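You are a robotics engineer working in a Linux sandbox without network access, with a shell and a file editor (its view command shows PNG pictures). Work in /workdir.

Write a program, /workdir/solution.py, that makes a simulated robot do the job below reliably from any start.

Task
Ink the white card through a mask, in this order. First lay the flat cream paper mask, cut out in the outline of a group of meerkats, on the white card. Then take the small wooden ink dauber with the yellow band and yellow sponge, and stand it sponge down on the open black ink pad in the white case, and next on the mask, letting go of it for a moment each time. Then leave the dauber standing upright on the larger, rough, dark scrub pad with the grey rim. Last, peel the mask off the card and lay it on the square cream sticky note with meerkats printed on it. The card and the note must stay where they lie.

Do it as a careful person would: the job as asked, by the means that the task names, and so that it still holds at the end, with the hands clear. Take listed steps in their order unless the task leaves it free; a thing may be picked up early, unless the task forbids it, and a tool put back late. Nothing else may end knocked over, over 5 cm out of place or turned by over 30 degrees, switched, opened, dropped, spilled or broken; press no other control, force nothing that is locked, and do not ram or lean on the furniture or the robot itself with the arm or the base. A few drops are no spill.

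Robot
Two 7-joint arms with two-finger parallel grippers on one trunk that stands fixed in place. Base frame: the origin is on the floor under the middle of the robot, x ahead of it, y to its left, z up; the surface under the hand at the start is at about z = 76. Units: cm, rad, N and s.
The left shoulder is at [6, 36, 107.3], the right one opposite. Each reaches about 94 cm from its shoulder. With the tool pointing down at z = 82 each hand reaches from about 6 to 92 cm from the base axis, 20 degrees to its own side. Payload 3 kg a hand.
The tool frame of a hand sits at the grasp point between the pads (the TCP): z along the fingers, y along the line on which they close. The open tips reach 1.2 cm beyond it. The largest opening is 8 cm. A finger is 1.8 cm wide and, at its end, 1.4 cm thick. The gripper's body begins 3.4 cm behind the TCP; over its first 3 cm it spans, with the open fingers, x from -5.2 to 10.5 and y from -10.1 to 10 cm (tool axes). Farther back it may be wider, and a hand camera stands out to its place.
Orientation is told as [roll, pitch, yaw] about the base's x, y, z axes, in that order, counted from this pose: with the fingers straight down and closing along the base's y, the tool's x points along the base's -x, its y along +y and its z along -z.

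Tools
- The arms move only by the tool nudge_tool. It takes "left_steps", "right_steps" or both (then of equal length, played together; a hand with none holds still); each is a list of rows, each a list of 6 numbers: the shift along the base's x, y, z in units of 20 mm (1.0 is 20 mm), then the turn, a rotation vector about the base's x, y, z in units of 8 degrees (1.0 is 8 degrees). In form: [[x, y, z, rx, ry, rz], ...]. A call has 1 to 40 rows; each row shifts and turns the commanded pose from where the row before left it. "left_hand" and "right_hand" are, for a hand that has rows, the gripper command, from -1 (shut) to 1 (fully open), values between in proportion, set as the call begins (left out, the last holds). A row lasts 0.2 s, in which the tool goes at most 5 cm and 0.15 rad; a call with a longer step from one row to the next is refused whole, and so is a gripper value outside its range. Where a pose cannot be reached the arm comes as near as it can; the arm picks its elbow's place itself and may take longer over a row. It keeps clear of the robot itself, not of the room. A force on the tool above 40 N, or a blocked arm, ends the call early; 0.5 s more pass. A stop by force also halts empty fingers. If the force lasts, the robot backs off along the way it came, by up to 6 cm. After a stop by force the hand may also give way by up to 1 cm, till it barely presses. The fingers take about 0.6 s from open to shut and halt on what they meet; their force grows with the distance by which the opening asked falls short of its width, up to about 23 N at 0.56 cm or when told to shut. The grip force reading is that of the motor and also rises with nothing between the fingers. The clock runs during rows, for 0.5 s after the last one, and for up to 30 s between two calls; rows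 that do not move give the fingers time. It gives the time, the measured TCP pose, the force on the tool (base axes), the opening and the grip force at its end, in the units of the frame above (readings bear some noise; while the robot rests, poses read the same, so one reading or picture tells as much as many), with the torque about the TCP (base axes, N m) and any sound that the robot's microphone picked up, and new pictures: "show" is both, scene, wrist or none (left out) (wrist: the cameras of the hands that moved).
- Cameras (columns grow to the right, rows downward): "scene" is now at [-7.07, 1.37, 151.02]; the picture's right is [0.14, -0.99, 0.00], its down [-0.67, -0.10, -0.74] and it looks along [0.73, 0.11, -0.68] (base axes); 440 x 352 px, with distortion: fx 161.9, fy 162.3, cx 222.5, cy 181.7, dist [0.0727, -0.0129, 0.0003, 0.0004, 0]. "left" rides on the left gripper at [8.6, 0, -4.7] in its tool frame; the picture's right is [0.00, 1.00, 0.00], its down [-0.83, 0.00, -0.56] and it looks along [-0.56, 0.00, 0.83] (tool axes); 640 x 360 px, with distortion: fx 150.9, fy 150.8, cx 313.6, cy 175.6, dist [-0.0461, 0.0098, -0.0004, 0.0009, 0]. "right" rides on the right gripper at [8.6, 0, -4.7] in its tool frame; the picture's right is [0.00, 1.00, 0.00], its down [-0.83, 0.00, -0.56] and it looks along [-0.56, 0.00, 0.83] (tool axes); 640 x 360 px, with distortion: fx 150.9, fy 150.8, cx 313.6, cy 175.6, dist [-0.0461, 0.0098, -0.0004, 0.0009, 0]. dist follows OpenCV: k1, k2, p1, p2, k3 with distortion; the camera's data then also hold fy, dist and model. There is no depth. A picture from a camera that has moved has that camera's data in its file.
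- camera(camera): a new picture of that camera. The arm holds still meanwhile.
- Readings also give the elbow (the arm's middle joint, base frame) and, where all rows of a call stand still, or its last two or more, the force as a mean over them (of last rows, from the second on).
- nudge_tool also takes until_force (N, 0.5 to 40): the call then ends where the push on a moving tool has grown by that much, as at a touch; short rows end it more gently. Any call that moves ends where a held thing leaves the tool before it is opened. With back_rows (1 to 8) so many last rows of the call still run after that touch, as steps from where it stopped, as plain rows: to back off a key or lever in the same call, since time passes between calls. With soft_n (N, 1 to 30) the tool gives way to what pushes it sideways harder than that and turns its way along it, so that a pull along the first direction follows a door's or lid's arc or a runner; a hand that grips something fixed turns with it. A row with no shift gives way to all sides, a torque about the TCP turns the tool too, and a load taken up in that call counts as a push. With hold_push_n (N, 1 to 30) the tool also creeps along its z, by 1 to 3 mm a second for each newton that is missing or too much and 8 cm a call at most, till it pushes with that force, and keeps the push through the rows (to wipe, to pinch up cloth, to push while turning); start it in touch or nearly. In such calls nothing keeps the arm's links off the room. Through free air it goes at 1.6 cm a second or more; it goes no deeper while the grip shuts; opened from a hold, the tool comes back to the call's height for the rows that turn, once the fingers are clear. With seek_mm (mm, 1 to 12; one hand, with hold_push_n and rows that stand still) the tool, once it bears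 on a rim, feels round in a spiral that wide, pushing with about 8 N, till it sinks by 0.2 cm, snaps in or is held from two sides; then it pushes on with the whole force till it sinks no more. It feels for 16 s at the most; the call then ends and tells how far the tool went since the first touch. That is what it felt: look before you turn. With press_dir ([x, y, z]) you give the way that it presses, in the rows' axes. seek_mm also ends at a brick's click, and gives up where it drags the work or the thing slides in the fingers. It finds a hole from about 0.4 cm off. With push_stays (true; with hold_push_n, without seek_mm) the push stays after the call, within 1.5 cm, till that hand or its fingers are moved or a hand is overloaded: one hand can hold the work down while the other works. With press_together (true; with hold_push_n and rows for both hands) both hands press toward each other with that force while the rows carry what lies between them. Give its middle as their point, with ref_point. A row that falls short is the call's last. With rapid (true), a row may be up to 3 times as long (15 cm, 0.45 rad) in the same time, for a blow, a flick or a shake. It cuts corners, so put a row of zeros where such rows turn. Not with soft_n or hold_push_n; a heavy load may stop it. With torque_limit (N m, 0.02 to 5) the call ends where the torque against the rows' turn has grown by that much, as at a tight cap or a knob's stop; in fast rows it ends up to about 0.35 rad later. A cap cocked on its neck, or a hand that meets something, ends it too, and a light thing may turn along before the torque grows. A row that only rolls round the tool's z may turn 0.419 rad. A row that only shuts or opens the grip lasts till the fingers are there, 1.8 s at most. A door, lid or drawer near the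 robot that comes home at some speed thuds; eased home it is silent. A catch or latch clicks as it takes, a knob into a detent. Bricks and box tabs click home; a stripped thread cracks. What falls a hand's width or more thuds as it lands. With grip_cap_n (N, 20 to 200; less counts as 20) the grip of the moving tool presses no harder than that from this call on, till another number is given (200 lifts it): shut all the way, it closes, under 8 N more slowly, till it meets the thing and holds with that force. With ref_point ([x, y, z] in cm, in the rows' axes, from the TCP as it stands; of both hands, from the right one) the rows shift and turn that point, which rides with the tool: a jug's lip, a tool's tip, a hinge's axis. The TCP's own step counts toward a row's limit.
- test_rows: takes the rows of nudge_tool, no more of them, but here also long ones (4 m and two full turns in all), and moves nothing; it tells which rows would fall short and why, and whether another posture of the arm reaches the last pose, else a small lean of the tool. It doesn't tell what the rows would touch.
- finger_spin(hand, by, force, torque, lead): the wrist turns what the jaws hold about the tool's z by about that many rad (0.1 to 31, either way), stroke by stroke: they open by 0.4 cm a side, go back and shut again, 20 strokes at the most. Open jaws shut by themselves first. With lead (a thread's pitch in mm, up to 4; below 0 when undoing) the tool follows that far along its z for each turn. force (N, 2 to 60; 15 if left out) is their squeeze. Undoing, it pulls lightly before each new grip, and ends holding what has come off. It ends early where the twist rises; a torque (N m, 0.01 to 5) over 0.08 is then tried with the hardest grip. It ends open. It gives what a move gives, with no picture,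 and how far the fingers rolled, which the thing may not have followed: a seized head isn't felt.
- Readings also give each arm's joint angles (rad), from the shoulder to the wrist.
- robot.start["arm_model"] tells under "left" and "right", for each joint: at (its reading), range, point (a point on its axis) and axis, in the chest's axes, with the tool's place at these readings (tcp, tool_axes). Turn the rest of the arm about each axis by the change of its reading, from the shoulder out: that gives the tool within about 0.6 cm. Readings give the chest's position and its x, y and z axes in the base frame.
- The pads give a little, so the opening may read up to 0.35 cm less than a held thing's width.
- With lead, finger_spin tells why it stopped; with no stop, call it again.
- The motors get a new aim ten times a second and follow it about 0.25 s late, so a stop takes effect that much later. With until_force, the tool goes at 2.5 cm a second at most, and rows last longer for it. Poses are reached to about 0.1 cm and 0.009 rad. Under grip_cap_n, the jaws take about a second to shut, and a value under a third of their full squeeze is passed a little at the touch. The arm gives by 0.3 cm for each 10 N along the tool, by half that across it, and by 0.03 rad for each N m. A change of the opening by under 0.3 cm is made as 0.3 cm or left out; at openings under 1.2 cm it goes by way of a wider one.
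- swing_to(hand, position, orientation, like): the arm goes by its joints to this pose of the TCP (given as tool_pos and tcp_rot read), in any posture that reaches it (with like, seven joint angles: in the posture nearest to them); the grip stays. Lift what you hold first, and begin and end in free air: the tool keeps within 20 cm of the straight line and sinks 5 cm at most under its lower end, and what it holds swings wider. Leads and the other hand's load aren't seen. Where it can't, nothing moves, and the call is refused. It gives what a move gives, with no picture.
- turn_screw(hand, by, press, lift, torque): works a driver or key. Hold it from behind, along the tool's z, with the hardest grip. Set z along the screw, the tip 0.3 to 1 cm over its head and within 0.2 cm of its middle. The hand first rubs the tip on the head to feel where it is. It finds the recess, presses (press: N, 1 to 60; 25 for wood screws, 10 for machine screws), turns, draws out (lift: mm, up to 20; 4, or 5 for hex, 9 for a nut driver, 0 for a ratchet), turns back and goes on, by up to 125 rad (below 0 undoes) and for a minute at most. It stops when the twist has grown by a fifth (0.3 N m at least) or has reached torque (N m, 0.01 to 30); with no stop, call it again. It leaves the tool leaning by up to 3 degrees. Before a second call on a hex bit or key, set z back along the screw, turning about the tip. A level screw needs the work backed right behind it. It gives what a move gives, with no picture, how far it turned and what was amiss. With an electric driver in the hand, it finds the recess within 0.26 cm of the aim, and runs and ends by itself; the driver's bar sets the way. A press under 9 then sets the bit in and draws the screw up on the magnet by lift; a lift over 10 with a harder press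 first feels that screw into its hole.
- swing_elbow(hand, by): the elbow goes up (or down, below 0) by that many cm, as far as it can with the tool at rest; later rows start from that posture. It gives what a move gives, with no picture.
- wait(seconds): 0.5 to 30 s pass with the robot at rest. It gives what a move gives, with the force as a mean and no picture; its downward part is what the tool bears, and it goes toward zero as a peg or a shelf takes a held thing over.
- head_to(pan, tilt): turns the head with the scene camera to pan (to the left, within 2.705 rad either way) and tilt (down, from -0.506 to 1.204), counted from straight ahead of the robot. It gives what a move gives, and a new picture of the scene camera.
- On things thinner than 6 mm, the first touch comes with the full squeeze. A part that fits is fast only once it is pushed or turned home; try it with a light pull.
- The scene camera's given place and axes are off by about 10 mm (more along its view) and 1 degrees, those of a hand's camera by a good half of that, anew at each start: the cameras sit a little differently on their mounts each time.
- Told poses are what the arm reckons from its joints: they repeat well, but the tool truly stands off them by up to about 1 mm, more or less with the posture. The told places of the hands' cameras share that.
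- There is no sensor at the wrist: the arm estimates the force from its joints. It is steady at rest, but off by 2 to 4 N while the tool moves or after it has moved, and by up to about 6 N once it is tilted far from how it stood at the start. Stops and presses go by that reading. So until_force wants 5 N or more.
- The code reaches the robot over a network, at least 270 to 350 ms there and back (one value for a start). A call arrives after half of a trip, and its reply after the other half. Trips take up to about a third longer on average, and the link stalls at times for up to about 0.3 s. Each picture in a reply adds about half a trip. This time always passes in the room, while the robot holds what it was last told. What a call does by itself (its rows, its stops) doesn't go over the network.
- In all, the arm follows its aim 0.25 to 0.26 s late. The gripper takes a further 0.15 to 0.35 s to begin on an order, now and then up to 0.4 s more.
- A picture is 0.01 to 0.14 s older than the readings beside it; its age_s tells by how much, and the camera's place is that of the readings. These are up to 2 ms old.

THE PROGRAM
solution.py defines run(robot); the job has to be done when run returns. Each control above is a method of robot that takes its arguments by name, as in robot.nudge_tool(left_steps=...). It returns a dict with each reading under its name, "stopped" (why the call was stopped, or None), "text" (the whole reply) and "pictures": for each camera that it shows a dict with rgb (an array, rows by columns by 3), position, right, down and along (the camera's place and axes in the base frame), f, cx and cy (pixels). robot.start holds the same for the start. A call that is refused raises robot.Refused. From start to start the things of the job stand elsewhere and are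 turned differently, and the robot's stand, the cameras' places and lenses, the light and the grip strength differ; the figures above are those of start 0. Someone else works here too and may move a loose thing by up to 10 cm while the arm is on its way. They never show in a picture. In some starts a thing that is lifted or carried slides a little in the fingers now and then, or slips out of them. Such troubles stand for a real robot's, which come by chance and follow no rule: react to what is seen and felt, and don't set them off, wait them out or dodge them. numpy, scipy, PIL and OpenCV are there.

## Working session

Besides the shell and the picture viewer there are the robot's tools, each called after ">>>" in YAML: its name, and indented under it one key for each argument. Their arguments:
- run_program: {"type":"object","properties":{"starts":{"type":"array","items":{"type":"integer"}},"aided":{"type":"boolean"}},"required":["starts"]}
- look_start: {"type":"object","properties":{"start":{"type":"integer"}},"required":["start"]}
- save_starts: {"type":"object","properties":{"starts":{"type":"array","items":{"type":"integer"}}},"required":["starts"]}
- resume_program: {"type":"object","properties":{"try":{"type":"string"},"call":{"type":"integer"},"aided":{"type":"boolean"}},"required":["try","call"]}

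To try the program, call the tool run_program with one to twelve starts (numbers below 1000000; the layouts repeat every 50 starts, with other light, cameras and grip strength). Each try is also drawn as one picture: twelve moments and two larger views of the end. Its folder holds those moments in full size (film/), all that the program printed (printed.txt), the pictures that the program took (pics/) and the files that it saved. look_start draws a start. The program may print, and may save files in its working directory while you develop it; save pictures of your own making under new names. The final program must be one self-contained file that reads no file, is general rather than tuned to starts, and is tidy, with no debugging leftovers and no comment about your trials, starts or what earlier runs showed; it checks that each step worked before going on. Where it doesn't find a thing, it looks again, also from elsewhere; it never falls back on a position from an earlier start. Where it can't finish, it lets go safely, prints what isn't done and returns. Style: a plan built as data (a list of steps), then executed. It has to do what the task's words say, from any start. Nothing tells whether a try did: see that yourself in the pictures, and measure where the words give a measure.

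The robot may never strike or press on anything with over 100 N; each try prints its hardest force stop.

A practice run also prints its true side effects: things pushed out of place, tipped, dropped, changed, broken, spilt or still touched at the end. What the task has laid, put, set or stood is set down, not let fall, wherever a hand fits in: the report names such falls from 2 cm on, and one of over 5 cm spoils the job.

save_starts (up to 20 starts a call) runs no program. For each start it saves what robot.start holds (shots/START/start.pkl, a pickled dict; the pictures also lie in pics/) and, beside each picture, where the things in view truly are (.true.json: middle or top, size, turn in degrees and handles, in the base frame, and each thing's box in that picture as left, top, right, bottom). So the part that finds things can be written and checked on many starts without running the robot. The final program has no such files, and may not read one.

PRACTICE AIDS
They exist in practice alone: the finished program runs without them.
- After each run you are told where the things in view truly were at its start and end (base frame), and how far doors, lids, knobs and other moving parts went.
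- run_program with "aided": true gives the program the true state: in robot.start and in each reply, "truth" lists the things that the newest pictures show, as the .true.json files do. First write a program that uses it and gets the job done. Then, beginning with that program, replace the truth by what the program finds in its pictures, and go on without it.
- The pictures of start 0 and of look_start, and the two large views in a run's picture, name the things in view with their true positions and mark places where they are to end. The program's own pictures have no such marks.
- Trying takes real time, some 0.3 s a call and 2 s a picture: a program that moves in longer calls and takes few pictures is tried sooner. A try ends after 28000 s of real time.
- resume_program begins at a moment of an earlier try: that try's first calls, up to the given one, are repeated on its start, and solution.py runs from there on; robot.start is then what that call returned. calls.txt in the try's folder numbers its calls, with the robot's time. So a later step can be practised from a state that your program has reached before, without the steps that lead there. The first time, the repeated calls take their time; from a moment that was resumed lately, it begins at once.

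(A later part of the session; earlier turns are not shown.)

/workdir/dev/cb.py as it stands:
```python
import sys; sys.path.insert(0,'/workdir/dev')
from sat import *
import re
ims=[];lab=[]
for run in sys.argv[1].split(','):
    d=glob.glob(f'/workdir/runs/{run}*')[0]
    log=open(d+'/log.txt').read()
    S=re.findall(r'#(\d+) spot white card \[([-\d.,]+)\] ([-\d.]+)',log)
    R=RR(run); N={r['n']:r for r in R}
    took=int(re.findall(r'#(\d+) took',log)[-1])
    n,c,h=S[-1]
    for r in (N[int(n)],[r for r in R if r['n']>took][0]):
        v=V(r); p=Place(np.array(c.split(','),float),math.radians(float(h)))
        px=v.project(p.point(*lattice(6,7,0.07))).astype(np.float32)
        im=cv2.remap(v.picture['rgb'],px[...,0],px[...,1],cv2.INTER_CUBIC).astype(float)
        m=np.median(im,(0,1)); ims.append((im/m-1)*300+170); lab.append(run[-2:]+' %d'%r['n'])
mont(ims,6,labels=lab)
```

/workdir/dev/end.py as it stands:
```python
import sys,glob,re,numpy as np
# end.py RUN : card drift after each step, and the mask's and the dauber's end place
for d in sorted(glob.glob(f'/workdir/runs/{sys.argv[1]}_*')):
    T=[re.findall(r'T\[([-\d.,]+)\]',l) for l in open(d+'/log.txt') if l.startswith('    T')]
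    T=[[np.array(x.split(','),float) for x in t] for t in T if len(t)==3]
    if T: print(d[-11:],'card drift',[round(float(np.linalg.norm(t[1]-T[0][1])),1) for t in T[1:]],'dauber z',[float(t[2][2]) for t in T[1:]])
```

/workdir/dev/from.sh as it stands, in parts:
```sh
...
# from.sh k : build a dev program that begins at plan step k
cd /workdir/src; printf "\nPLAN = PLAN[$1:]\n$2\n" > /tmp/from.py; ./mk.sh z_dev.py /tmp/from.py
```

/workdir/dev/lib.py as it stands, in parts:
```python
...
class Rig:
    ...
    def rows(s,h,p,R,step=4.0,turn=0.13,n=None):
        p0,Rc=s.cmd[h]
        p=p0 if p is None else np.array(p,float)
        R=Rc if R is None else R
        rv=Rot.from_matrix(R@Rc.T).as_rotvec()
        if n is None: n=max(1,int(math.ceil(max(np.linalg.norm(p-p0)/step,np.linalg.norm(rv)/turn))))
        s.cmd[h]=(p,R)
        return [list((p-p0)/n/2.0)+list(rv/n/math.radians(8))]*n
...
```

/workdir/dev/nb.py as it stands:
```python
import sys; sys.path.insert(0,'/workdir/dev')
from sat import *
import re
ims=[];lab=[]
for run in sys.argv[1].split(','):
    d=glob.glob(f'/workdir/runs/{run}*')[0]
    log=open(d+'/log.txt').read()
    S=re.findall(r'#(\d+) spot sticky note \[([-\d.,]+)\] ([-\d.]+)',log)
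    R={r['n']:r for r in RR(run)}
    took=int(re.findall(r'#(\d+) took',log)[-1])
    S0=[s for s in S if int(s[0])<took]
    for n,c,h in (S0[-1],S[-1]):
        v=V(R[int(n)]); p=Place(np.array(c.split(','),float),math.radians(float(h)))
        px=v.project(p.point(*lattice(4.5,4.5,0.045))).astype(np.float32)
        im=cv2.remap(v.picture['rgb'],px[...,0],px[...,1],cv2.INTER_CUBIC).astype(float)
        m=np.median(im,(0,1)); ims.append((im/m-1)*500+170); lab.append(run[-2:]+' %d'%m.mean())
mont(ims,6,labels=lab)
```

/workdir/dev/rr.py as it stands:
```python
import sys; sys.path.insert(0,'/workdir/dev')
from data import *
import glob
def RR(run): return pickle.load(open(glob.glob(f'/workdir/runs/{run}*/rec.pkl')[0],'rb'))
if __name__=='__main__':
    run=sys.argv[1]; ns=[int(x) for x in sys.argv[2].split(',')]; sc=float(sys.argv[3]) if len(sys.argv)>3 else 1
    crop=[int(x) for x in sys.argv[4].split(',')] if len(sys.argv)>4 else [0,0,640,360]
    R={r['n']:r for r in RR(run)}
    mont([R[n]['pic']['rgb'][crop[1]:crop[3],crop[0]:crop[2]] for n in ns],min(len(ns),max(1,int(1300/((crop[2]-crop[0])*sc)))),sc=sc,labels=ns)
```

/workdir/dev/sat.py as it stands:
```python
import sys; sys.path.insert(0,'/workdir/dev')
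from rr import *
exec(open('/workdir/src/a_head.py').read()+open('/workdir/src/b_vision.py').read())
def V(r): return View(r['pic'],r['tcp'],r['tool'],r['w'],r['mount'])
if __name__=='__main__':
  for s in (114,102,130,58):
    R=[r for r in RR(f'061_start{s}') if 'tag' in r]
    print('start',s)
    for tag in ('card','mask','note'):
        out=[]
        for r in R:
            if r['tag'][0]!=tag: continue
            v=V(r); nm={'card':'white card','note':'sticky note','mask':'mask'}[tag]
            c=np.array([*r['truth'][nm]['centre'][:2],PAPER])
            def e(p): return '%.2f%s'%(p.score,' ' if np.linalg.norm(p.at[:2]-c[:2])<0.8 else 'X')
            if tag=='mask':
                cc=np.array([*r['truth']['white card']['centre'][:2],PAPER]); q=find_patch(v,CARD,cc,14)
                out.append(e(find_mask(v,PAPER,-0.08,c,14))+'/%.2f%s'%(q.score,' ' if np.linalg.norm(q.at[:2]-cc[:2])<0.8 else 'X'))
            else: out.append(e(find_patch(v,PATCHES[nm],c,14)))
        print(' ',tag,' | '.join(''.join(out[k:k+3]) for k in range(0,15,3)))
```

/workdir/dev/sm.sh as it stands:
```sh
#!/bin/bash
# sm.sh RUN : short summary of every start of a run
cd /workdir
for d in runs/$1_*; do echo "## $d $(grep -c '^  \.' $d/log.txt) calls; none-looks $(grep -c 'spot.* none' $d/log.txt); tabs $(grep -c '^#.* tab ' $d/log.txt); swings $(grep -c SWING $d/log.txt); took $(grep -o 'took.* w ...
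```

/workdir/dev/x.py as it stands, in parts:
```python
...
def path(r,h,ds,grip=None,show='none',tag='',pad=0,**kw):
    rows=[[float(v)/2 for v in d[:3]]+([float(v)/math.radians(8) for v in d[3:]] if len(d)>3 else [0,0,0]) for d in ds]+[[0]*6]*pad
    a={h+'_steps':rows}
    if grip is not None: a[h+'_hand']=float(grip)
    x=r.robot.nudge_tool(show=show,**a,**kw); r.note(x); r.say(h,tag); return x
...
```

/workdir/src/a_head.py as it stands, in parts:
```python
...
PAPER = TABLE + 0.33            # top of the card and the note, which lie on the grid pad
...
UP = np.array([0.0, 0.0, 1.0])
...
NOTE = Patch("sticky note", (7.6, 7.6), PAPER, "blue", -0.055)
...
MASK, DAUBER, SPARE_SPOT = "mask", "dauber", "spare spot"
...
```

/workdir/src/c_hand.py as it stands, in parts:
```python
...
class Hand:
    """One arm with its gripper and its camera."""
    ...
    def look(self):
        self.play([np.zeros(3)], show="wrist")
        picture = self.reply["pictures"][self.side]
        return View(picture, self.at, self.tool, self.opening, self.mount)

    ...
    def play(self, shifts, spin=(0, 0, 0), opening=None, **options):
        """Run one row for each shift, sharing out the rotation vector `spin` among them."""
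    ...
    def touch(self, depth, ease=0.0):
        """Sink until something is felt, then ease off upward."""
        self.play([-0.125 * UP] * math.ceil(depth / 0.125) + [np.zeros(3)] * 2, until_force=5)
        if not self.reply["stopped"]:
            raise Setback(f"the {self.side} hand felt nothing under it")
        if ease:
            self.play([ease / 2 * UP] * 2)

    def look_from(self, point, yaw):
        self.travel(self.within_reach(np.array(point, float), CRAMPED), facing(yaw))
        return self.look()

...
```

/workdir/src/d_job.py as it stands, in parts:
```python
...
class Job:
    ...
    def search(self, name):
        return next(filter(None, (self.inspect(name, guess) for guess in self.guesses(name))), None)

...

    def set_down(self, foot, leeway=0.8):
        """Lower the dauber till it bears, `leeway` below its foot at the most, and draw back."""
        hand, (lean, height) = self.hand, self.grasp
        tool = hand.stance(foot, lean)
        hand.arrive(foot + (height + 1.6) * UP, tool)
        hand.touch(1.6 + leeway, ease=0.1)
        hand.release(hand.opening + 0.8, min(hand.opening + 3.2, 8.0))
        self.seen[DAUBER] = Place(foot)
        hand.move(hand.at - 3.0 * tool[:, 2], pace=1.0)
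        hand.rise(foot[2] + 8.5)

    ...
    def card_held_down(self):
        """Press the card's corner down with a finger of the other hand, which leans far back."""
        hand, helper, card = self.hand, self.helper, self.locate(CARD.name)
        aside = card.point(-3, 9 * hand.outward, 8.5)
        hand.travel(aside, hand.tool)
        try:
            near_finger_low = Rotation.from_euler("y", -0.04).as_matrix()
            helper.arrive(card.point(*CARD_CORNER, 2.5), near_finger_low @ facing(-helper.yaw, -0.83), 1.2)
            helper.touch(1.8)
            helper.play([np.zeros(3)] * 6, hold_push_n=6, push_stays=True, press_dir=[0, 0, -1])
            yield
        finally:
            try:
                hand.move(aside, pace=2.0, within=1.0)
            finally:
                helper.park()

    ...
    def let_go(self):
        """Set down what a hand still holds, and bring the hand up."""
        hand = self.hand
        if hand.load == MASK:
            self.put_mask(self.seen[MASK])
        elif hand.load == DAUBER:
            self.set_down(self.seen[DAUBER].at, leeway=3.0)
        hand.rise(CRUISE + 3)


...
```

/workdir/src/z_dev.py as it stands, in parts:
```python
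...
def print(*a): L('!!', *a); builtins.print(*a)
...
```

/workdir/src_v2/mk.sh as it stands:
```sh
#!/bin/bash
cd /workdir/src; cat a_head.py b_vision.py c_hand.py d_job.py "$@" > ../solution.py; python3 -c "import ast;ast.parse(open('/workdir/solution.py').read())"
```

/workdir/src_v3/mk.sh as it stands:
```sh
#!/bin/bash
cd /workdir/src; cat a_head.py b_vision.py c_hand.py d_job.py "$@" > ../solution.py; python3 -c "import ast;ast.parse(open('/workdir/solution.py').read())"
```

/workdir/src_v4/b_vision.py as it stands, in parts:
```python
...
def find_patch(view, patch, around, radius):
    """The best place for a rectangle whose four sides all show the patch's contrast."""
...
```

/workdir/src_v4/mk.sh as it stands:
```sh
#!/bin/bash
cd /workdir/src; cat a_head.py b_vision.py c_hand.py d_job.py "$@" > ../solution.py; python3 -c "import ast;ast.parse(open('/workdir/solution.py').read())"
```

```bash
cd /workdir; dev/sm.sh 063; python3 dev/end.py 063; python3 dev/cb.py 063_start58,063_start52,063_start60; cp pics/m.png pics/m1.png; python3 dev/nb.py 063_start58,063_start52,063_start60; python3 -c "
import cv2,numpy as np
a=cv2.imread('pics/m1.png');b=cv2.imread('pics/m.png');w=min(a.shape[1],b.shape[1]);cv2.imwrite('pics/m.png',np.vstack([a[:,:w],b[:,:w]]))"; grep -v '^  \.' runs/063_start58/log.txt | grep -E 'card|note|==' | cut -c1-60 | awk '{printf "%s | ", $0} END{print ""}' | sed 's/spot //g; s/T\[[^|]*//g' | cut -c1-2500
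```

```text
## runs/063_start52 261 calls; none-looks 7; tabs 1; swings 0; took w0.06 w0.10 ; blot 0.20
## runs/063_start58 475 calls; none-looks 66; tabs 1; swings 0; took w0.11 w0.08 ; blot 0.60
!! stand the dauber on the mask: the dauber slipped out of the fingers
!! leave the dauber on the scrub pad: the dauber slipped out of the fingers
## runs/063_start60 226 calls; none-looks 2; tabs 1; swings 0; took w0.09 w0.11 ; blot 0.11
063_start52 card drift [0.4, 0.4, 0.3, 0.3, 0.3] dauber z [78.5, 81.1, 78.9, 79.9, 79.9]
063_start58 card drift [0.4, 0.4, 0.4, 0.4, 0.4] dauber z [78.5, 81.1, 78.9, 79.9, 79.9]
063_start60 card drift [0.4, 0.4, 0.5, 0.5, 0.5] dauber z [78.5, 81.1, 78.9, 79.9, 79.9]
== 0 make room round the mask | == 41 lay the mask on the card | #44 white card none | #46 white card none | #48 white card none | #50 white card none | #52 white card none | #54 white card none | #56 white card none | #58 white card none | #60 white card none | #62 white card none | #64 white card [55.78,5.66,76.33] -2.0 s0.55 | #67 white card none | #70 white card none | #72 white card [55.77,5.46,76.33] -2.0 s0.48 | #99 white card none | #102 white card none | #104 white card none | #106 white card none | #109 white card [55.77,5.46,76.33] -1.0 s0.50 | == 121 stand the dauber on the ink pad | == 147 stand the dauber on the mask | #153 white card [56.17,5.45,76.33] -1.0 s0.48 | #208 white card [56.17,5.45,76.33] 1.0 s0.53 | == 242 leave the dauber on the scrub pad | == 301 lay the mask on the sticky note | #306 sticky note [53.94,-9.40,76.33] -0.0 s0.48 | #309 sticky note none | #312 sticky note none | #314 sticky note none | #316 sticky note none | #319 sticky note [53.94,-9.40,76.33] 3.0 s0.54 | #327 white card none | #330 white card none | #332 white card none | #334 white card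 [56.37,5.44,76.33] -2.0 s0.59 | #358 sticky note none | #361 sticky note none | #363 sticky note none | #365 sticky note none | #368 sticky note none | #371 sticky note none | #373 sticky note none | #375 sticky note none | #377 sticky note none | #379 sticky note none | #381 sticky note none | #383 sticky note none | #385 sticky note none | #387 sticky note [53.50,-9.32,76.33] -1.0 s0.71 | #390 sticky note none | #393 sticky note none | #395 sticky note [53.70,-9.32,76.33] 1.0 s0.70 | #406 sticky note none | #409 sticky note none | #411 sticky note none | #413 sticky note none | #416 sticky note none | #419 sticky note none | #421 sticky note none | #423 sticky note none | #425 sticky note none | #427 sticky note none | #429 sticky note none | #431 sticky note none | #433 sticky note none | #435 sticky note [53.76,-9.27,76.33] -0.0 s0.78 | #438 sticky note none | #441 sticky note none | #443 sticky note none | #445 sticky note none | #448 sticky note none | #451 sticky note none | #453 sticky note [87.39,20.73,76.33] -5.0 s0.49 | #456 sticky note none | #459 sticky note none | #461 sticky note none | #463 sticky note none | #466 sticky note none | #469 sticky note none | #473 sticky note [53.90,-9.12,76.33] -0.0 s0.79 | 
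```

View /workdir/pics/m.png

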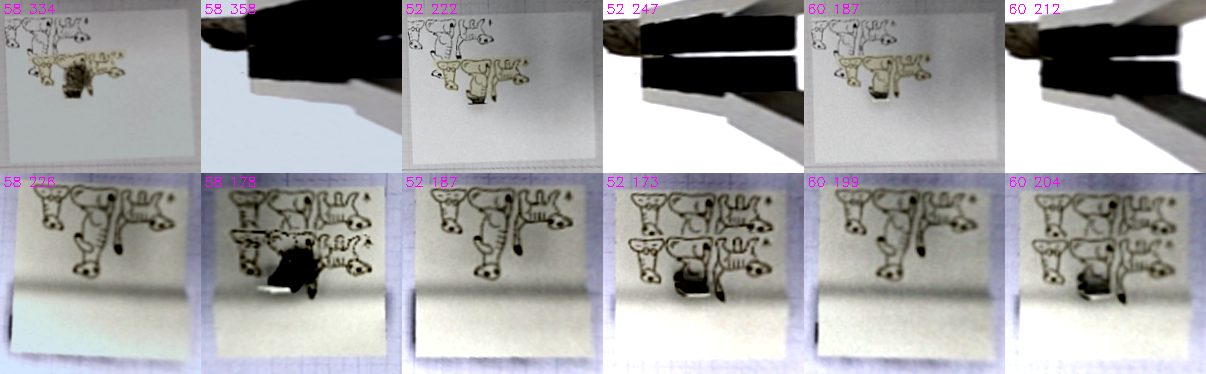

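```bash
cd /workdir; cat > dev/ink.py <<'E'
import sys,glob,re
for pat in sys.argv[1].split(','):
  for d in sorted(glob.glob(f'/workdir/runs/{pat}*')):
    L=open(d+'/log.txt').read().split('\n'); out=[]; on=False; gz=None
    for i,l in enumerate(L):
        if l.startswith('=='): on='ink pad' in l or 'on the mask' in l
        if not on: continue
        m=re.match(r'  \.(\d+) t(\d+) (\w)(\d+) \[([-\d.,]+)\] \S+ F\[([-\d,]+)\] w([\d.]+)',l)
        if l.endswith('gripped',0,l.find('gripped')+7) and 'gripped' in l: out.append('grip z%s w%s'%(last[4].split(',')[2],last[6]))
        if m:
            g=m.groups()
            if g[2]=='r' and (g[3] in('22','14') and abs(float(g[4].split(',')[2])-float(last[4].split(',')[2]))>0.8 and abs(float(g[4].split(',')[0])-float(last[4].split(',')[0]))<0.4): out.append('t%s z%s F%s%s'%(g[1],g[4].split(',')[2],g[5].split(',')[2],' row'+re.search(r'row (\d+)',l).group(1) if 'STOP' in l else ''))
            last=g
    print(d[-11:],re.findall(r'blot (\S+)',open(d+'/log.txt').read())[-1],' | '.join(out))
E
python3 dev/ink.py 052,063,055_start51
```

```text
052_start52 0.70 grip z80.01 w1.78 | t185 z82.57 F3 row17 | grip z82.56 w1.78 | t227 z80.32 F4 row18
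052_start67 0.62 grip z79.99 w1.79 | grip z82.58 w1.79 | grip z80.24 w1.81 | t257 z80.31 F1 row15
052_start82 0.71 grip z79.97 w1.78 | t184 z84.24 F1 | t189 z82.56 F1 row17 | grip z82.56 w1.78 | t239 z80.34 F1 row15
052_start87 0.72 grip z79.98 w1.78 | t206 z82.59 F2 row17 | grip z82.62 w1.78 | t256 z80.41 F4 row16
063_start52 0.20 grip z80.05 w1.78 | grip z82.63 w1.78 | t297 z80.44 F6 row15
063_start58 0.60 grip z79.90 w1.79 | t272 z82.51 F0 row16 | grip z82.54 w1.79 | grip z78.00 w1.67 | t382 z83.19 F0 row17 | grip z82.61 w1.79 | t454 z80.27 F1 row17
063_start60 0.11 grip z80.00 w1.80 | t163 z82.63 F2 row15 | grip z82.62 w1.80 | t233 z80.41 F0 row15
055_start51 0.22 grip z79.95 w1.78 | t166 z82.56 F2 row15 | grip z82.57 w1.78 | t208 z80.55 F-1
```

```bash
cd /workdir; for r in 063_start52 063_start60 052_start87; do echo $r; awk '/^== .*ink pad/{f=1} /^== .*scrub/{f=0} f' runs/$r/log.txt | grep -B1 -A2 'STOP' | grep -E '^  \.[0-9]+ t[0-9]+ r' | sed -E 's/ \[[-0-9.,]+\] F/ F/; s/ q\[.*STOP stopped in/ /; s/ q\[.*//; s/ \(right.*//' | cut -c1-90; done
```

```text
063_start52
  .112 t226 r2 [83.65,-21.55,84.27] F[-3,1,1] w1.78 g38
  .113 t228 r22 [83.64,-21.54,83.55] F[-0,-2,5] w1.78 g38  row 7
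  .114 t229 r2 [83.68,-21.54,83.68] F[-1,-1,3] w1.78 g38
  .115 t232 r4 [83.68,-21.54,83.67] F[-1,-1,3] w2.57 g0
  .134 t266 r3 [70.61,2.07,84.22] F[-3,-5,3] w4.97 g0
  .150 t293 r2 [70.43,-1.09,81.92] F[0,-2,1] w1.78 g38
  .151 t297 r22 [70.48,-1.05,80.44] F[-2,-0,6] w1.78 g38  row 15
  .152 t298 r2 [70.46,-1.06,80.44] F[-2,-0,6] w1.78 g38
  .153 t300 r4 [70.45,-1.06,80.45] F[-1,-0,5] w2.57 g0
063_start60
  .81 t159 r2 [79.65,-26.30,84.24] F[0,1,-1] w1.80 g30
  .82 t163 r22 [79.67,-26.37,82.63] F[1,-0,2] w1.80 g30  row 15
  .83 t164 r2 [79.66,-26.35,82.71] F[1,-1,1] w1.80 g30
  .84 t166 r4 [79.66,-26.35,82.71] F[1,-1,1] w2.59 g0
  .102 t198 r3 [65.36,-2.89,84.13] F[-1,-5,1] w4.99 g0
  .120 t229 r2 [65.31,-5.82,81.90] F[1,-0,2] w1.80 g30
  .121 t233 r22 [65.29,-5.80,80.41] F[0,-1,0] w1.80 g30  row 15
  .122 t234 r2 [65.30,-5.79,80.42] F[0,-1,0] w1.80 g29
  .123 t236 r4 [65.41,-5.78,80.45] F[-0,-0,-0] w2.59 g0
052_start87
  .93 t202 r2 [69.73,-11.40,84.21] F[-1,-1,3] w1.78 g34
  .94 t206 r22 [69.79,-11.32,82.59] F[1,0,2] w1.78 g34  row 17
  .95 t208 r2 [69.74,-11.35,82.71] F[0,1,2] w1.78 g33
  .96 t210 r4 [69.73,-11.36,82.70] F[0,1,2] w2.59 g0
  .118 t252 r2 [55.23,8.60,81.87] F[1,-1,1] w1.78 g34
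  .119 t256 r22 [55.24,8.65,80.41] F[2,-1,4] w1.78 g34  row 16
  .120 t257 r2 [55.24,8.53,80.46] F[0,-0,2] w1.78 g34
  .121 t259 r4 [55.24,8.53,80.46] F[1,-0,1] w2.59 g0
```

```bash
cd /workdir; python3 - <<'E'
import sys; sys.path.insert(0,'/workdir/dev')
from sat import *
R=[r for r in RR('063_start58') if r['n']>=358]
c=np.array([53.8,-9.3,PAPER])
print(' '.join('%d%s(%.0f,%.0f,%.0f):%.2f'%(r['n'],r['cam'][0],*r['tcp'],find_patch(V(r),NOTE,c,1.0).score) for r in R if np.linalg.norm(r['tcp'][:2]-c[:2])<14))
E
python3 dev/rr.py 063_start58 390,393,395,438 0.9; grep -c 'spot.*none' runs/063_start52/log.txt; grep -B2 'spot.*none' runs/063_start52/log.txt | grep -E '^#' | cut -c1-40 | tr '\n' ' '
```

```text
358r(54,-6,84):0.14 361r(54,-6,88):0.23 363r(57,-6,85):0.31 365r(51,-7,86):0.10 368r(54,-6,84):0.31 371r(62,-4,91):0.38 373r(62,-16,91):0.15 379r(48,-4,91):0.13 381r(48,-16,91):0.08 390r(54,-6,84):0.29 393r(53,-6,88):0.30 395r(56,-6,85):0.70 406r(54,-6,84):0.27 409r(54,-6,88):0.13 411r(57,-6,85):0.21 413r(51,-7,86):0.09 416r(54,-6,84):0.19 419r(62,-4,91):0.27 421r(62,-16,91):0.14 427r(48,-4,91):0.03 429r(48,-16,91):0.05 438r(54,-6,84):0.18 441r(54,-6,88):0.13 443r(57,-6,85):0.36 445r(51,-7,86):0.13 448r(54,-6,84):0.20 473l(54,-12,84):0.79
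7
#85 spot ink pad none T[84.3,-21.2,77.7] #87 spot ink pad none T[84.3,-21.2,77.7] #89 spot ink pad none T[84.3,-21.2,77.7] #93 spot ink pad none T[84.3,-21.2,77.7] #97 spot ink pad none T[84.3,-21.2,77.7] #180 spot scrub pad none T[44.5,29.2,76. #209 spot sticky note none T[68.8,-14.3, 
```

View /workdir/pics/m.png

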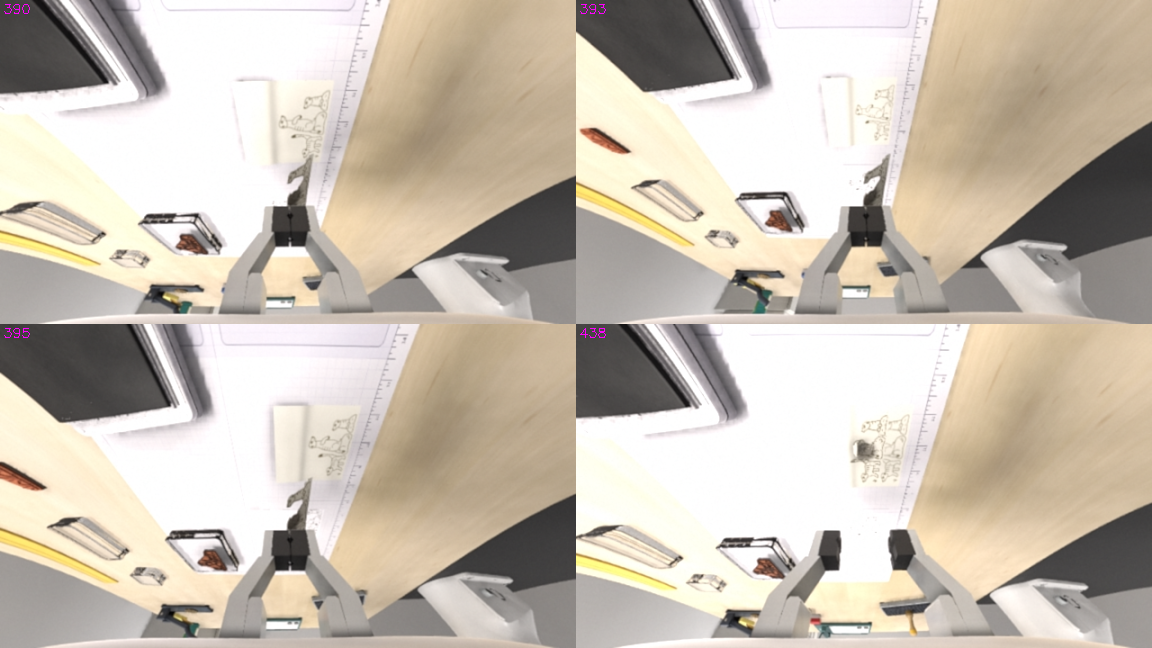

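```bash
cd /workdir; cat > dev/ed.py <<'E'
import re
def sub(path, old, new):
    path='/workdir/src/'+path; s=open(path).read()
    assert s.count(old)==1, (path, s.count(old), old)
    open(path,'w').write(s.replace(old,new))
a,b,c,d,z='a_head.py','b_vision.py','c_hand.py','d_job.py','z_dev.py'
E
python3 - <<'E'
exec(open('/workdir/dev/ed.py').read())
sub(c,'''    def look_from(''','''    def press(self, force, rows, stays=False):
        """Sink until the hand pushes with this force, and keep that up for some rows."""
        self.play([np.zeros(3)] * rows, hold_push_n=force, press_dir=[0, 0, -1], push_stays=stays)

    def look_from(''')
sub(d,'''            helper.play([np.zeros(3)] * 6, hold_push_n=6, push_stays=True, press_dir=[0, 0, -1])
''','''            helper.press(6, 6, stays=True)
''')
sub(d,'''    def set_down(self, foot, leeway=0.8):
        """Lower the dauber till it bears, `leeway` below its foot at the most, and draw back."""''','''    def set_down(self, foot):
        """Press the dauber down firmly enough for ink to pass, let go of it and draw back."""''')
sub(d,'''        hand.touch(1.6 + leeway, ease=0.1)
''','''        hand.press(8, 8)
        hand.play([0.1 * UP] * 2)
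''')
sub(d,'self.set_down(self.seen[DAUBER].at, leeway=3.0)','self.set_down(self.seen[DAUBER].at)')
E
cat > /tmp/p.py <<'E'

def run(robot):
    def s(t,x):
        T=x.get('truth'); T=T.get('things',T) if isinstance(T,dict) else T
        d={y['name']:y for y in T or []}
        print(t,x['clock'],x['right_tool_pos'],x['right_tcp_rot'],x['right_contact_force'],[ (d[k]['centre'],d[k].get('tilt')) for k in ('yellow ink dauber',) if k in d], (x['stopped'] or '')[:100])
    h=Hand(robot,'right'); s('start',h.reply)
    for k in range(2):
        h.press(8,8); s('press',h.reply); print(h.reply['text'][:260].replace('\n',' '))
        h.look(); s('look',h.reply)
        h.play([0.1*UP]*2,show='wrist'); s('ease',h.reply)
        h.play([0.1*UP]*2,show='wrist'); s('ease',h.reply)
        h.play([0.7*UP]*2); s('up',h.reply)
E
cd src; ./mk.sh /tmp/p.py
```

```text
(no output)
```

>>> resume_program:
  try: "063_start52"
  call: 112
  aided: true

```text
start 52: the program ran to its end; ended at 242 s after 10 calls; force stops 0; side effects: yellow dauber is still touched; picture: runs/064_start52/film.png
truly, at the start (base frame, cm): flat meerkat mask middle [56.4, -5.0, 76.0], its own corners [[55.0, -1.6, 76.0], [55.0, -8.4, 76.0], [58.9, -6.2, 76.0], [59.1, -5.1, 76.0]], 100% lying open; white stamped card middle [70.9, 0.6, 76.3], its own corners [[65.8, 6.9, 76.3], [65.8, -5.8, 76.3], [76.0, -5.8, 76.3], [76.0, 6.9, 76.3]], 100% lying open; yellow ink dauber middle [59.1, -16.9, 78.5], turned -63.0 degrees; black ink pad middle [84.3, -21.2, 77.7], turned -84.0 degrees; stamp scrub pad middle [44.5, 29.2, 76.7], turned 24.0 degrees; stamped sticky note middle [68.8, -14.3, 76.5], its own corners [[65.0, -10.5, 76.3], [65.0, -18.1, 76.3], [72.6, -18.0, 76.8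], [72.5, -10.4, 76.8]], 100% lying open; meerkat stamp middle [84.1, 4.4, 78.3], turned -87.0 degrees; large acrylic block middle [84.8, 3.9, 77.1], turned -86.0 degrees; blue cap middle [86.0, 38.0, 77.6], turned -90.0 degrees; grid paper pad middle [76.7, -7.1, 76.1], turned -90.0 degrees; blue ink cube middle [86.0, 38.0, 76.8], turned -90.0 degrees; red cap middle [84.0, 45.0, 77.6], turned -90.0 degrees; red ink cube middle [84.0, 45.0, 76.8], turned -90.0 degrees; small acrylic block middle [102.0, 15.0, 76.8], turned -95.0 degrees
truly, at the end (base frame, cm): flat meerkat mask middle [70.5, -0.8, 76.4], its own corners [[69.1, 2.6, 76.4], [69.2, -4.2, 76.4], [72.3, -2.0, 77.1], [72.3, -0.9, 77.0]], 100% lying open; white stamped card middle [71.3, 0.6, 76.3], its own corners [[66.2, 6.9, 76.3], [66.3, -5.8, 76.3], [76.4, -5.7, 76.3], [76.4, 7.0, 76.3]], 100% lying open; yellow ink dauber middle [83.6, -21.4, 83.8], turned -63.0 degrees; black ink pad middle [84.3, -21.2, 77.7], turned -84.0 degrees; stamp scrub pad middle [44.5, 29.2, 76.7], turned 24.0 degrees; stamped sticky note middle [68.8, -14.3, 76.5], its own corners [[65.0, -10.5, 76.3], [65.0, -18.1, 76.3], [72.6, -18.0, 76.8], [72.5, -10.4, 76.8]], 100% lying open; ink pad lid middle [84.3, -21.2, 76.7], turned -84.0 degrees; grid paper pad middle [76.7, -7.1, 76.1], turned -90.0 degrees; star cling stamp middle [102.6, -18.5, 76.2], turned -100.0 degrees; birthday cling stamp middle [102.5, -28.0, 76.2], turned -88.0 degrees; grass cling stamp middle [102.6, -11.0, 76.2], turned -84.0 degrees; large acrylic block middle [84.8, 3.9, 77.1], turned -86.0 degrees; meerkat stamp middle [84.1, 4.4, 78.3], turned -87.0 degrees; lid of the red ink pad middle [79.7, -50.0, 77.7], turned to -0.0 degrees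 (shut 0.0, open 170.0); pencil middle [112.0, -25.0, 76.4], turned -98.0 degrees; red ink pad middle [80.0, -50.0, 76.7], turned -90.0 degrees
truly, parts that move: lid of the red ink pad turns from 0 (shut) to 170 (open) degrees: -0 at the start, -0 to -0 on the way, -0 at the end
start 225.9 [83.64, -21.53, 84.28] [0.002, 0.002, 1.569] [-3.0, 0.6, 1.0] [([83.7, -21.4, 82.7], 0)] 
press 228.3 [83.68, -21.55, 83.04] [0.002, 0.002, 1.569] [-0.9, -2.3, 5.0] [([83.7, -21.4, 81.5], 0)] 
clock: 228.3 left_tool_pos: [42.09, 37.99, 100.0] left_tcp_rot: [0.0, 0.0, 0.0] left_contact_force: [0.6, -0.6, 0.3] left_mean force: [0.64, -0.59, 0.29] left_moment: [0.25, 0.16, 0.03] left_gripper_width: 8.0 left_gripper_force: 0.0 left_joint angles: [0.037,
look 229.4 [83.68, -21.55, 83.07] [0.002, 0.002, 1.569] [-1.0, -2.2, 5.0] [([83.7, -21.4, 81.6], 0)] 
ease 230.8 [83.66, -21.56, 83.22] [0.002, 0.002, 1.569] [-0.5, -2.7, 2.5] [([83.7, -21.4, 81.7], 0)] 
ease 232.2 [83.66, -21.56, 83.47] [0.002, 0.002, 1.569] [-0.4, -2.9, 1.3] [([83.7, -21.4, 81.9], 0)] 
up 233.8 [83.64, -21.53, 84.9] [0.002, 0.002, 1.569] [1.0, -1.6, 0.3] [([83.7, -21.4, 83.4], 0)] 
press 236.2 [83.65, -21.52, 83.49] [0.002, 0.002, 1.569] [-0.9, -0.5, 3.8] [([83.6, -21.4, 82.0], 0)] 
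clock: 236.2 left_tool_pos: [42.1, 37.98, 100.0] left_tcp_rot: [0.0, 0.0, 0.0] left_contact_force: [0.6, -0.6, 0.2] left_mean force: [0.61, -0.61, 0.31] left_moment: [0.24, 0.16, 0.04] left_gripper_width: 8.0 left_gripper_force: 0.1 left_joint angles: [0.037, 
look 237.2 [83.64, -21.51, 83.5] [0.002, 0.002, 1.569] [-1.0, -0.5, 3.8] [([83.6, -21.4, 82.0], 0)] 
ease 238.7 [83.62, -21.52, 83.74] [0.002, 0.002, 1.569] [-1.4, -2.1, 2.3] [([83.6, -21.4, 82.2], 0)] 
ease 240.1 [83.62, -21.49, 83.91] [0.002, 0.002, 1.569] [0.3, -1.7, 0.7] [([83.6, -21.4, 82.4], 0)] 
up 241.5 [83.64, -21.52, 85.32] [0.002, 0.002, 1.569] [-0.3, -2.4, 0.1] [([83.6, -21.4, 83.8], 0)]
```

```bash
cd /workdir; python3 - <<'E'
exec(open('/workdir/dev/ed.py').read())
sub(d,'''    def set_down(self, foot):
''','''    def set_down(self, foot, leeway=0.8):
''')
sub(d,'''        hand.press(8, 8)
        hand.play([0.1 * UP] * 2)
''','''        hand.touch(1.6 + leeway)
        hand.press(10, 16)
        hand.play([0.125 * UP] * 2)
''')
sub(d,'self.set_down(self.seen[DAUBER].at)','self.set_down(self.seen[DAUBER].at, leeway=3.0)')
sub(c,'''"""Sink until the hand pushes with this force, and keep that up for some rows."""''','''"""For some rows, creep down to a push of this force and keep it up."""''')
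E
cd src; ./mk.sh z_dev.py
```

```text
(no output)
```

>>> run_program:
  starts: [52,53,61,62]
  aided: true

```text
start 52: the program ran to its end; ended at 502 s after 258 calls; force stops 0; side effects: none; picture: runs/065_start52/film.png
truly, at the start (base frame, cm): flat meerkat mask middle [56.4, -5.0, 76.0], its own corners [[55.0, -1.6, 76.0], [55.0, -8.4, 76.0], [58.9, -6.2, 76.0], [59.1, -5.1, 76.0]], 100% lying open; white stamped card middle [70.9, 0.6, 76.3], its own corners [[65.8, 6.9, 76.3], [65.8, -5.8, 76.3], [76.0, -5.8, 76.3], [76.0, 6.9, 76.3]], 100% lying open; yellow ink dauber middle [59.1, -16.9, 78.5], turned -63.0 degrees; black ink pad middle [84.3, -21.2, 77.7], turned -84.0 degrees; stamp scrub pad middle [44.5, 29.2, 76.7], turned 24.0 degrees; stamped sticky note middle [68.8, -14.3, 76.5], its own corners [[65.0, -10.5, 76.3], [65.0, -18.1, 76.3], [72.6, -18.0, 76.8], [72.5, -10.4, 76.8]], 100% lying open; meerkat stamp middle [84.1, 4.4, 78.3], turned -87.0 degrees; large acrylic block middle [84.8, 3.9, 77.1], turned -86.0 degrees; blue cap middle [86.0, 38.0, 77.6], turned -90.0 degrees; grid paper pad middle [76.7, -7.1, 76.1], turned -90.0 degrees; blue ink cube middle [86.0, 38.0, 76.8], turned -90.0 degrees; red cap middle [84.0, 45.0, 77.6], turned -90.0 degrees; red ink cube middle [84.0, 45.0, 76.8], turned -90.0 degrees; small acrylic block middle [102.0, 15.0, 76.8], turned -95.0 degrees
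truly, at the end (base frame, cm): flat meerkat mask middle [68.3, -14.4, 76.4], its own corners [[66.8, -11.1, 76.3], [67.1, -17.9, 76.3], [70.0, -15.6, 77.3], [69.9, -14.5, 77.3]], 100% lying open; white stamped card middle [71.1, 0.6, 76.3], its own corners [[66.1, 6.9, 76.3], [66.0, -5.8, 76.3], [76.2, -5.8, 76.3], [76.2, 6.9, 76.3]], 100% lying open; yellow ink dauber middle [44.6, 29.3, 79.9], turned -59.0 degrees; black ink pad middle [84.3, -21.2, 77.7], turned -84.0 degrees; stamp scrub pad middle [44.5, 29.2, 76.7], turned 24.0 degrees; stamped sticky note middle [68.8, -14.3, 76.3], its own corners [[65.0, -10.5, 76.3], [65.1, -18.1, 76.3], [72.6, -18.0, 76.3], [72.6, -10.4, 76.3]], 100% lying open; cream card middle [66.5, -51.0, 76.0], its own corners [[62.5, -46.0, 76.0], [63.1, -56.4, 76.0], [70.5, -56.0, 76.0], [69.9, -45.6, 76.0]], 100% lying open; disc magnet middle [66.3, 58.6, 77.4], turned -90.0 degrees; disc magnet middle [69.0, 58.6, 77.4], turned -90.0 degrees; blue card middle [66.0, -65.0, 76.0], its own corners [[62.7, -59.5, 76.0], [61.9, -70.0, 76.0], [69.3, -70.5, 76.0], [70.1, -60.0, 76.0]], 100% lying open
truly, parts that move: lid of the red ink pad turns from 0 (shut) to 170 (open) degrees: -0 at the start, -0 to -0 on the way, -0 at the end

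start 53: the program ran to its end; ended at 526 s after 268 calls; force stops 0; side effects: none; picture: runs/065_start53/film.png
truly, at the start (base frame, cm): flat meerkat mask middle [41.4, 0.0, 76.0], its own corners [[40.0, 3.4, 76.0], [40.0, -3.4, 76.0], [43.9, -1.2, 76.0], [44.1, -0.1, 76.0]], 100% lying open; white stamped card middle [55.9, 5.6, 76.3], its own corners [[50.8, 11.9, 76.3], [50.8, -0.8, 76.3], [61.0, -0.8, 76.3], [61.0, 11.9, 76.3]], 100% lying open; yellow ink dauber middle [34.3, -23.3, 78.5], turned 70.0 degrees; black ink pad middle [69.3, -16.2, 77.7], turned -84.0 degrees; stamp scrub pad middle [30.8, 41.6, 76.7], turned -180.0 degrees; stamped sticky note middle [53.8, -9.3, 76.5], its own corners [[50.0, -5.5, 76.3], [50.0, -13.1, 76.3], [57.6, -13.0, 76.8], [57.5, -5.4, 76.8]], 100% lying open; meerkat stamp middle [69.1, 9.4, 78.3], turned -87.0 degrees; large acrylic block middle [69.8, 8.9, 77.1], turned -86.0 degrees; ink pad lid middle [69.3, -16.2, 76.7], turned -84.0 degrees; grid paper pad middle [61.7, -2.1, 76.1], turned -90.0 degrees; cream card middle [51.5, -46.0, 76.0], its own corners [[47.5, -41.0, 76.0], [48.1, -51.4, 76.0], [55.5, -51.0, 76.0], [54.9, -40.6, 76.0]], 100% lying open; blue cap middle [71.0, 43.0, 77.6], turned -90.0 degrees; blue ink cube middle [71.0, 43.0, 76.8], turned -90.0 degrees; lid of the red ink pad middle [64.7, -45.0, 77.7], turned to -0.0 degrees (shut 0.0, open 170.0); red ink pad middle [65.0, -45.0, 76.7], turned -90.0 degrees; small acrylic block middle [87.0, 20.0, 76.8], turned -95.0 degrees
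truly, at the end (base frame, cm): flat meerkat mask middle [53.2, -9.3, 76.5], its own corners [[51.7, -6.0, 76.3], [52.2, -12.8, 76.3], [54.3, -10.3, 77.6], [54.3, -9.2, 77.5]], 100% lying open; white stamped card middle [56.1, 5.5, 76.3], its own corners [[51.4, 12.2, 76.3], [50.7, -0.5, 76.3], [60.8, -1.1, 76.3], [61.6, 11.5, 76.3]], 100% lying open; yellow ink dauber middle [30.7, 42.0, 79.9], turned -7.0 degrees; black ink pad middle [69.4, -16.1, 77.7], turned -84.0 degrees; stamp scrub pad middle [30.8, 41.6, 76.7], turned -180.0 degrees; stamped sticky note middle [53.8, -9.3, 76.3], its own corners [[50.0, -5.5, 76.3], [50.1, -13.1, 76.3], [57.6, -13.0, 76.3], [57.6, -5.4, 76.3]], 100% lying open; cream card middle [51.5, -46.0, 76.0], its own corners [[47.5, -41.0, 76.0], [48.1, -51.4, 76.0], [55.5, -51.0, 76.0], [54.9, -40.6, 76.0]], 100% lying open; lid of the red ink pad middle [64.7, -45.0, 77.7], turned to -0.0 degrees (shut 0.0, open 170.0); red ink pad middle [65.0, -45.0, 76.7], turned -90.0 degrees; blue card middle [51.0, -60.0, 76.0], its own corners [[47.7, -54.5, 76.0], [46.9, -65.0, 76.0], [54.3, -65.5, 76.0], [55.1, -55.0, 76.0]], 100% lying open; blue cap middle [71.0, 43.0, 77.6], turned -90.0 degrees; red cap middle [69.0, 50.0, 77.6], turned -90.0 degrees; blue ink cube middle [71.0, 43.0, 76.8], turned -90.0 degrees; red ink cube middle [69.0, 50.0, 76.8], turned -90.0 degrees; lid of the blue ink pad middle [64.7, -60.0, 77.7], turned to -0.0 degrees (shut 0.0, open 170.0); blue ink pad middle [65.0, -60.0, 76.7], turned -90.0 degrees
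truly, parts that move: lid of the red ink pad turns from 0 (shut) to 170 (open) degrees: -0 at the start, -0 to -0 on the way, -0 at the end; lid of the blue ink pad turns from 0 (shut) to 170 (open) degrees: -0 at the start, -0 to -0 on the way, -0 at the end

start 61: the program ran to its end; ended at 618 s after 310 calls; force stops 0; side effects: none; picture: runs/065_start61/film.png
truly, at the start (base frame, cm): flat meerkat mask middle [41.4, 0.0, 76.0], its own corners [[40.0, 3.4, 76.0], [40.0, -3.4, 76.0], [43.9, -1.2, 76.0], [44.1, -0.1, 76.0]], 100% lying open; white stamped card middle [55.9, 5.6, 76.3], its own corners [[50.8, 11.9, 76.3], [50.8, -0.8, 76.3], [61.0, -0.8, 76.3], [61.0, 11.9, 76.3]], 100% lying open; yellow ink dauber middle [22.6, -2.8, 78.5], turned -122.0 degrees; black ink pad middle [69.3, -16.2, 77.7], turned -84.0 degrees; stamp scrub pad middle [35.2, 13.8, 76.7], turned 92.0 degrees; stamped sticky note middle [53.8, -9.3, 76.5], its own corners [[50.0, -5.5, 76.3], [50.0, -13.1, 76.3], [57.6, -13.0, 76.8], [57.5, -5.4, 76.8]], 100% lying open; meerkat stamp middle [69.1, 9.4, 78.3], turned -87.0 degrees; large acrylic block middle [69.8, 8.9, 77.1], turned -86.0 degrees; grid paper pad middle [61.7, -2.1, 76.1], turned -90.0 degrees; ink pad lid middle [69.3, -16.2, 76.7], turned -84.0 degrees; cream card middle [51.5, -46.0, 76.0], its own corners [[47.5, -41.0, 76.0], [48.1, -51.4, 76.0], [55.5, -51.0, 76.0], [54.9, -40.6, 76.0]], 100% lying open; blue cap middle [71.0, 43.0, 77.6], turned -90.0 degrees; lid of the red ink pad middle [64.7, -45.0, 77.7], turned to -0.0 degrees (shut 0.0, open 170.0); blue ink cube middle [71.0, 43.0, 76.8], turned -90.0 degrees; red ink pad middle [65.0, -45.0, 76.7], turned -90.0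 degrees; small acrylic block middle [87.0, 20.0, 76.8], turned -95.0 degrees
truly, at the end (base frame, cm): flat meerkat mask middle [53.2, -9.5, 76.5], its own corners [[51.9, -6.1, 76.3], [52.0, -12.9, 76.3], [54.5, -10.6, 77.6], [54.5, -9.5, 77.5]], 100% lying open; white stamped card middle [56.2, 5.6, 76.3], its own corners [[51.3, 12.1, 76.3], [50.9, -0.6, 76.3], [61.1, -0.9, 76.3], [61.5, 11.8, 76.3]], 100% lying open; yellow ink dauber middle [35.3, 14.0, 79.9], turned 142.0 degrees; black ink pad middle [69.2, -16.0, 77.7], turned -84.0 degrees; stamp scrub pad middle [35.2, 13.8, 76.7], turned 92.0 degrees; stamped sticky note middle [53.8, -9.3, 76.3], its own corners [[50.0, -5.5, 76.3], [50.1, -13.1, 76.3], [57.6, -13.0, 76.3], [57.6, -5.4, 76.3]], 100% lying open; cream card middle [51.5, -46.0, 76.0], its own corners [[47.5, -41.0, 76.0], [48.1, -51.4, 76.0], [55.5, -51.0, 76.0], [54.9, -40.6, 76.0]], 100% lying open; lid of the red ink pad middle [64.7, -45.0, 77.7], turned to -0.0 degrees (shut 0.0, open 170.0); red ink pad middle [65.0, -45.0, 76.7], turned -90.0 degrees; blue card middle [51.0, -60.0, 76.0], its own corners [[47.7, -54.5, 76.0], [46.9, -65.0, 76.0], [54.3, -65.5, 76.0], [55.1, -55.0, 76.0]], 100% lying open; blue cap middle [71.0, 43.0, 77.6], turned -90.0 degrees; red cap middle [69.0, 50.0, 77.6], turned -90.0 degrees; blue ink cube middle [71.0, 43.0, 76.8], turned -90.0 degrees; red ink cube middle [69.0, 50.0, 76.8], turned -90.0 degrees; lid of the blue ink pad middle [64.7, -60.0, 77.7], turned to -0.0 degrees (shut 0.0, open 170.0); blue ink pad middle [65.0, -60.0, 76.7], turned -90.0 degrees
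truly, parts that move: lid of the red ink pad turns from 0 (shut) to 170 (open) degrees: -0 at the start, -0 to -0 on the way, -0 at the end; lid of the blue ink pad turns from 0 (shut) to 170 (open) degrees: -0 at the start, -0 to -0 on the way, -0 at the end
stand the dauber on the ink pad: the dauber slipped out of the fingers
stand the dauber on the ink pad: the dauber slipped out of the fingers

start 62: the program ran to its end; ended at 449 s after 227 calls; force stops 0; side effects: none; picture: runs/065_start62/film.png
truly, at the start (base frame, cm): flat meerkat mask middle [46.4, 0.0, 76.0], its own corners [[45.0, 3.4, 76.0], [45.0, -3.4, 76.0], [48.9, -1.2, 76.0], [49.1, -0.1, 76.0]], 100% lying open; white stamped card middle [60.9, 5.6, 76.3], its own corners [[55.8, 11.9, 76.3], [55.8, -0.8, 76.3], [66.0, -0.8, 76.3], [66.0, 11.9, 76.3]], 100% lying open; yellow ink dauber middle [33.5, -12.6, 78.5], turned 52.0 degrees; black ink pad middle [74.3, -16.2, 77.7], turned -84.0 degrees; stamp scrub pad middle [36.2, 12.0, 76.7], turned -81.0 degrees; stamped sticky note middle [58.8, -9.3, 76.5], its own corners [[55.0, -5.5, 76.3], [55.0, -13.1, 76.3], [62.6, -13.0, 76.8], [62.5, -5.4, 76.8]], 100% lying open; meerkat stamp middle [74.1, 9.4, 78.3], turned -87.0 degrees; large acrylic block middle [74.8, 8.9, 77.1], turned -86.0 degrees; grid paper pad middle [66.7, -2.1, 76.1], turned -90.0 degrees; blue cap middle [76.0, 43.0, 77.6], turned -90.0 degrees; blue ink cube middle [76.0, 43.0, 76.8], turned -90.0 degrees; ink pad lid middle [74.3, -16.2, 76.7], turned -84.0 degrees; cream card middle [56.5, -46.0, 76.0], its own corners [[52.5, -41.0, 76.0], [53.1, -51.4, 76.0], [60.5, -51.0, 76.0], [59.9, -40.6, 76.0]], 100% lying open; red cap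 middle [74.0, 50.0, 77.6], turned -90.0 degrees; red ink cube middle [74.0, 50.0, 76.8], turned -90.0 degrees; small acrylic block middle [92.0, 20.0, 76.8], turned -95.0 degrees
truly, at the end (base frame, cm): flat meerkat mask middle [58.0, -9.5, 76.5], its own corners [[56.4, -6.2, 76.3], [57.0, -13.0, 76.3], [59.6, -10.5, 77.6], [59.5, -9.4, 77.5]], 100% lying open; white stamped card middle [61.2, 5.7, 76.3], its own corners [[56.0, 11.9, 76.3], [56.3, -0.8, 76.3], [66.5, -0.5, 76.3], [66.1, 12.2, 76.3]], 100% lying open; yellow ink dauber middle [36.2, 12.1, 79.9], turned 48.0 degrees; black ink pad middle [74.3, -16.1, 77.7], turned -84.0 degrees; stamp scrub pad middle [36.2, 12.0, 76.7], turned -81.0 degrees; stamped sticky note middle [58.8, -9.3, 76.5], its own corners [[55.0, -5.5, 76.3], [55.1, -13.1, 76.3], [62.6, -13.0, 76.8], [62.5, -5.4, 76.8]], 100% lying open; cream card middle [56.5, -46.0, 76.0], its own corners [[52.5, -41.0, 76.0], [53.1, -51.4, 76.0], [60.5, -51.0, 76.0], [59.9, -40.6, 76.0]], 100% lying open; blue card middle [56.0, -60.0, 76.0], its own corners [[52.7, -54.5, 76.0], [51.9, -65.0, 76.0], [59.3, -65.5, 76.0], [60.1, -55.0, 76.0]], 100% lying open; lid of the red ink pad middle [69.7, -45.0, 77.7], turned to -0.0 degrees (shut 0.0, open 170.0); red ink pad middle [70.0, -45.0, 76.7], turned -90.0 degrees; red cap middle [74.0, 50.0, 77.6], turned -90.0 degrees; blue cap middle [76.0, 43.0, 77.6], turned -90.0 degrees; red ink cube middle [74.0, 50.0, 76.8], turned -90.0 degrees; blue ink cube middle [76.0, 43.0, 76.8], turned -90.0 degrees; lid of the blue ink pad middle [69.7, -60.0, 77.7], turned to -0.0 degrees (shut 0.0, open 170.0); blue ink pad middle [70.0, -60.0, 76.7], turned -90.0 degrees
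truly, parts that move: lid of the red ink pad turns from 0 (shut) to 170 (open) degrees: -0 at the start, -0 to -0 on the way, -0 at the end; lid of the blue ink pad turns from 0 (shut) to 170 (open) degrees: -0 at the start, -0 to -0 on the way, -0 at the end
```

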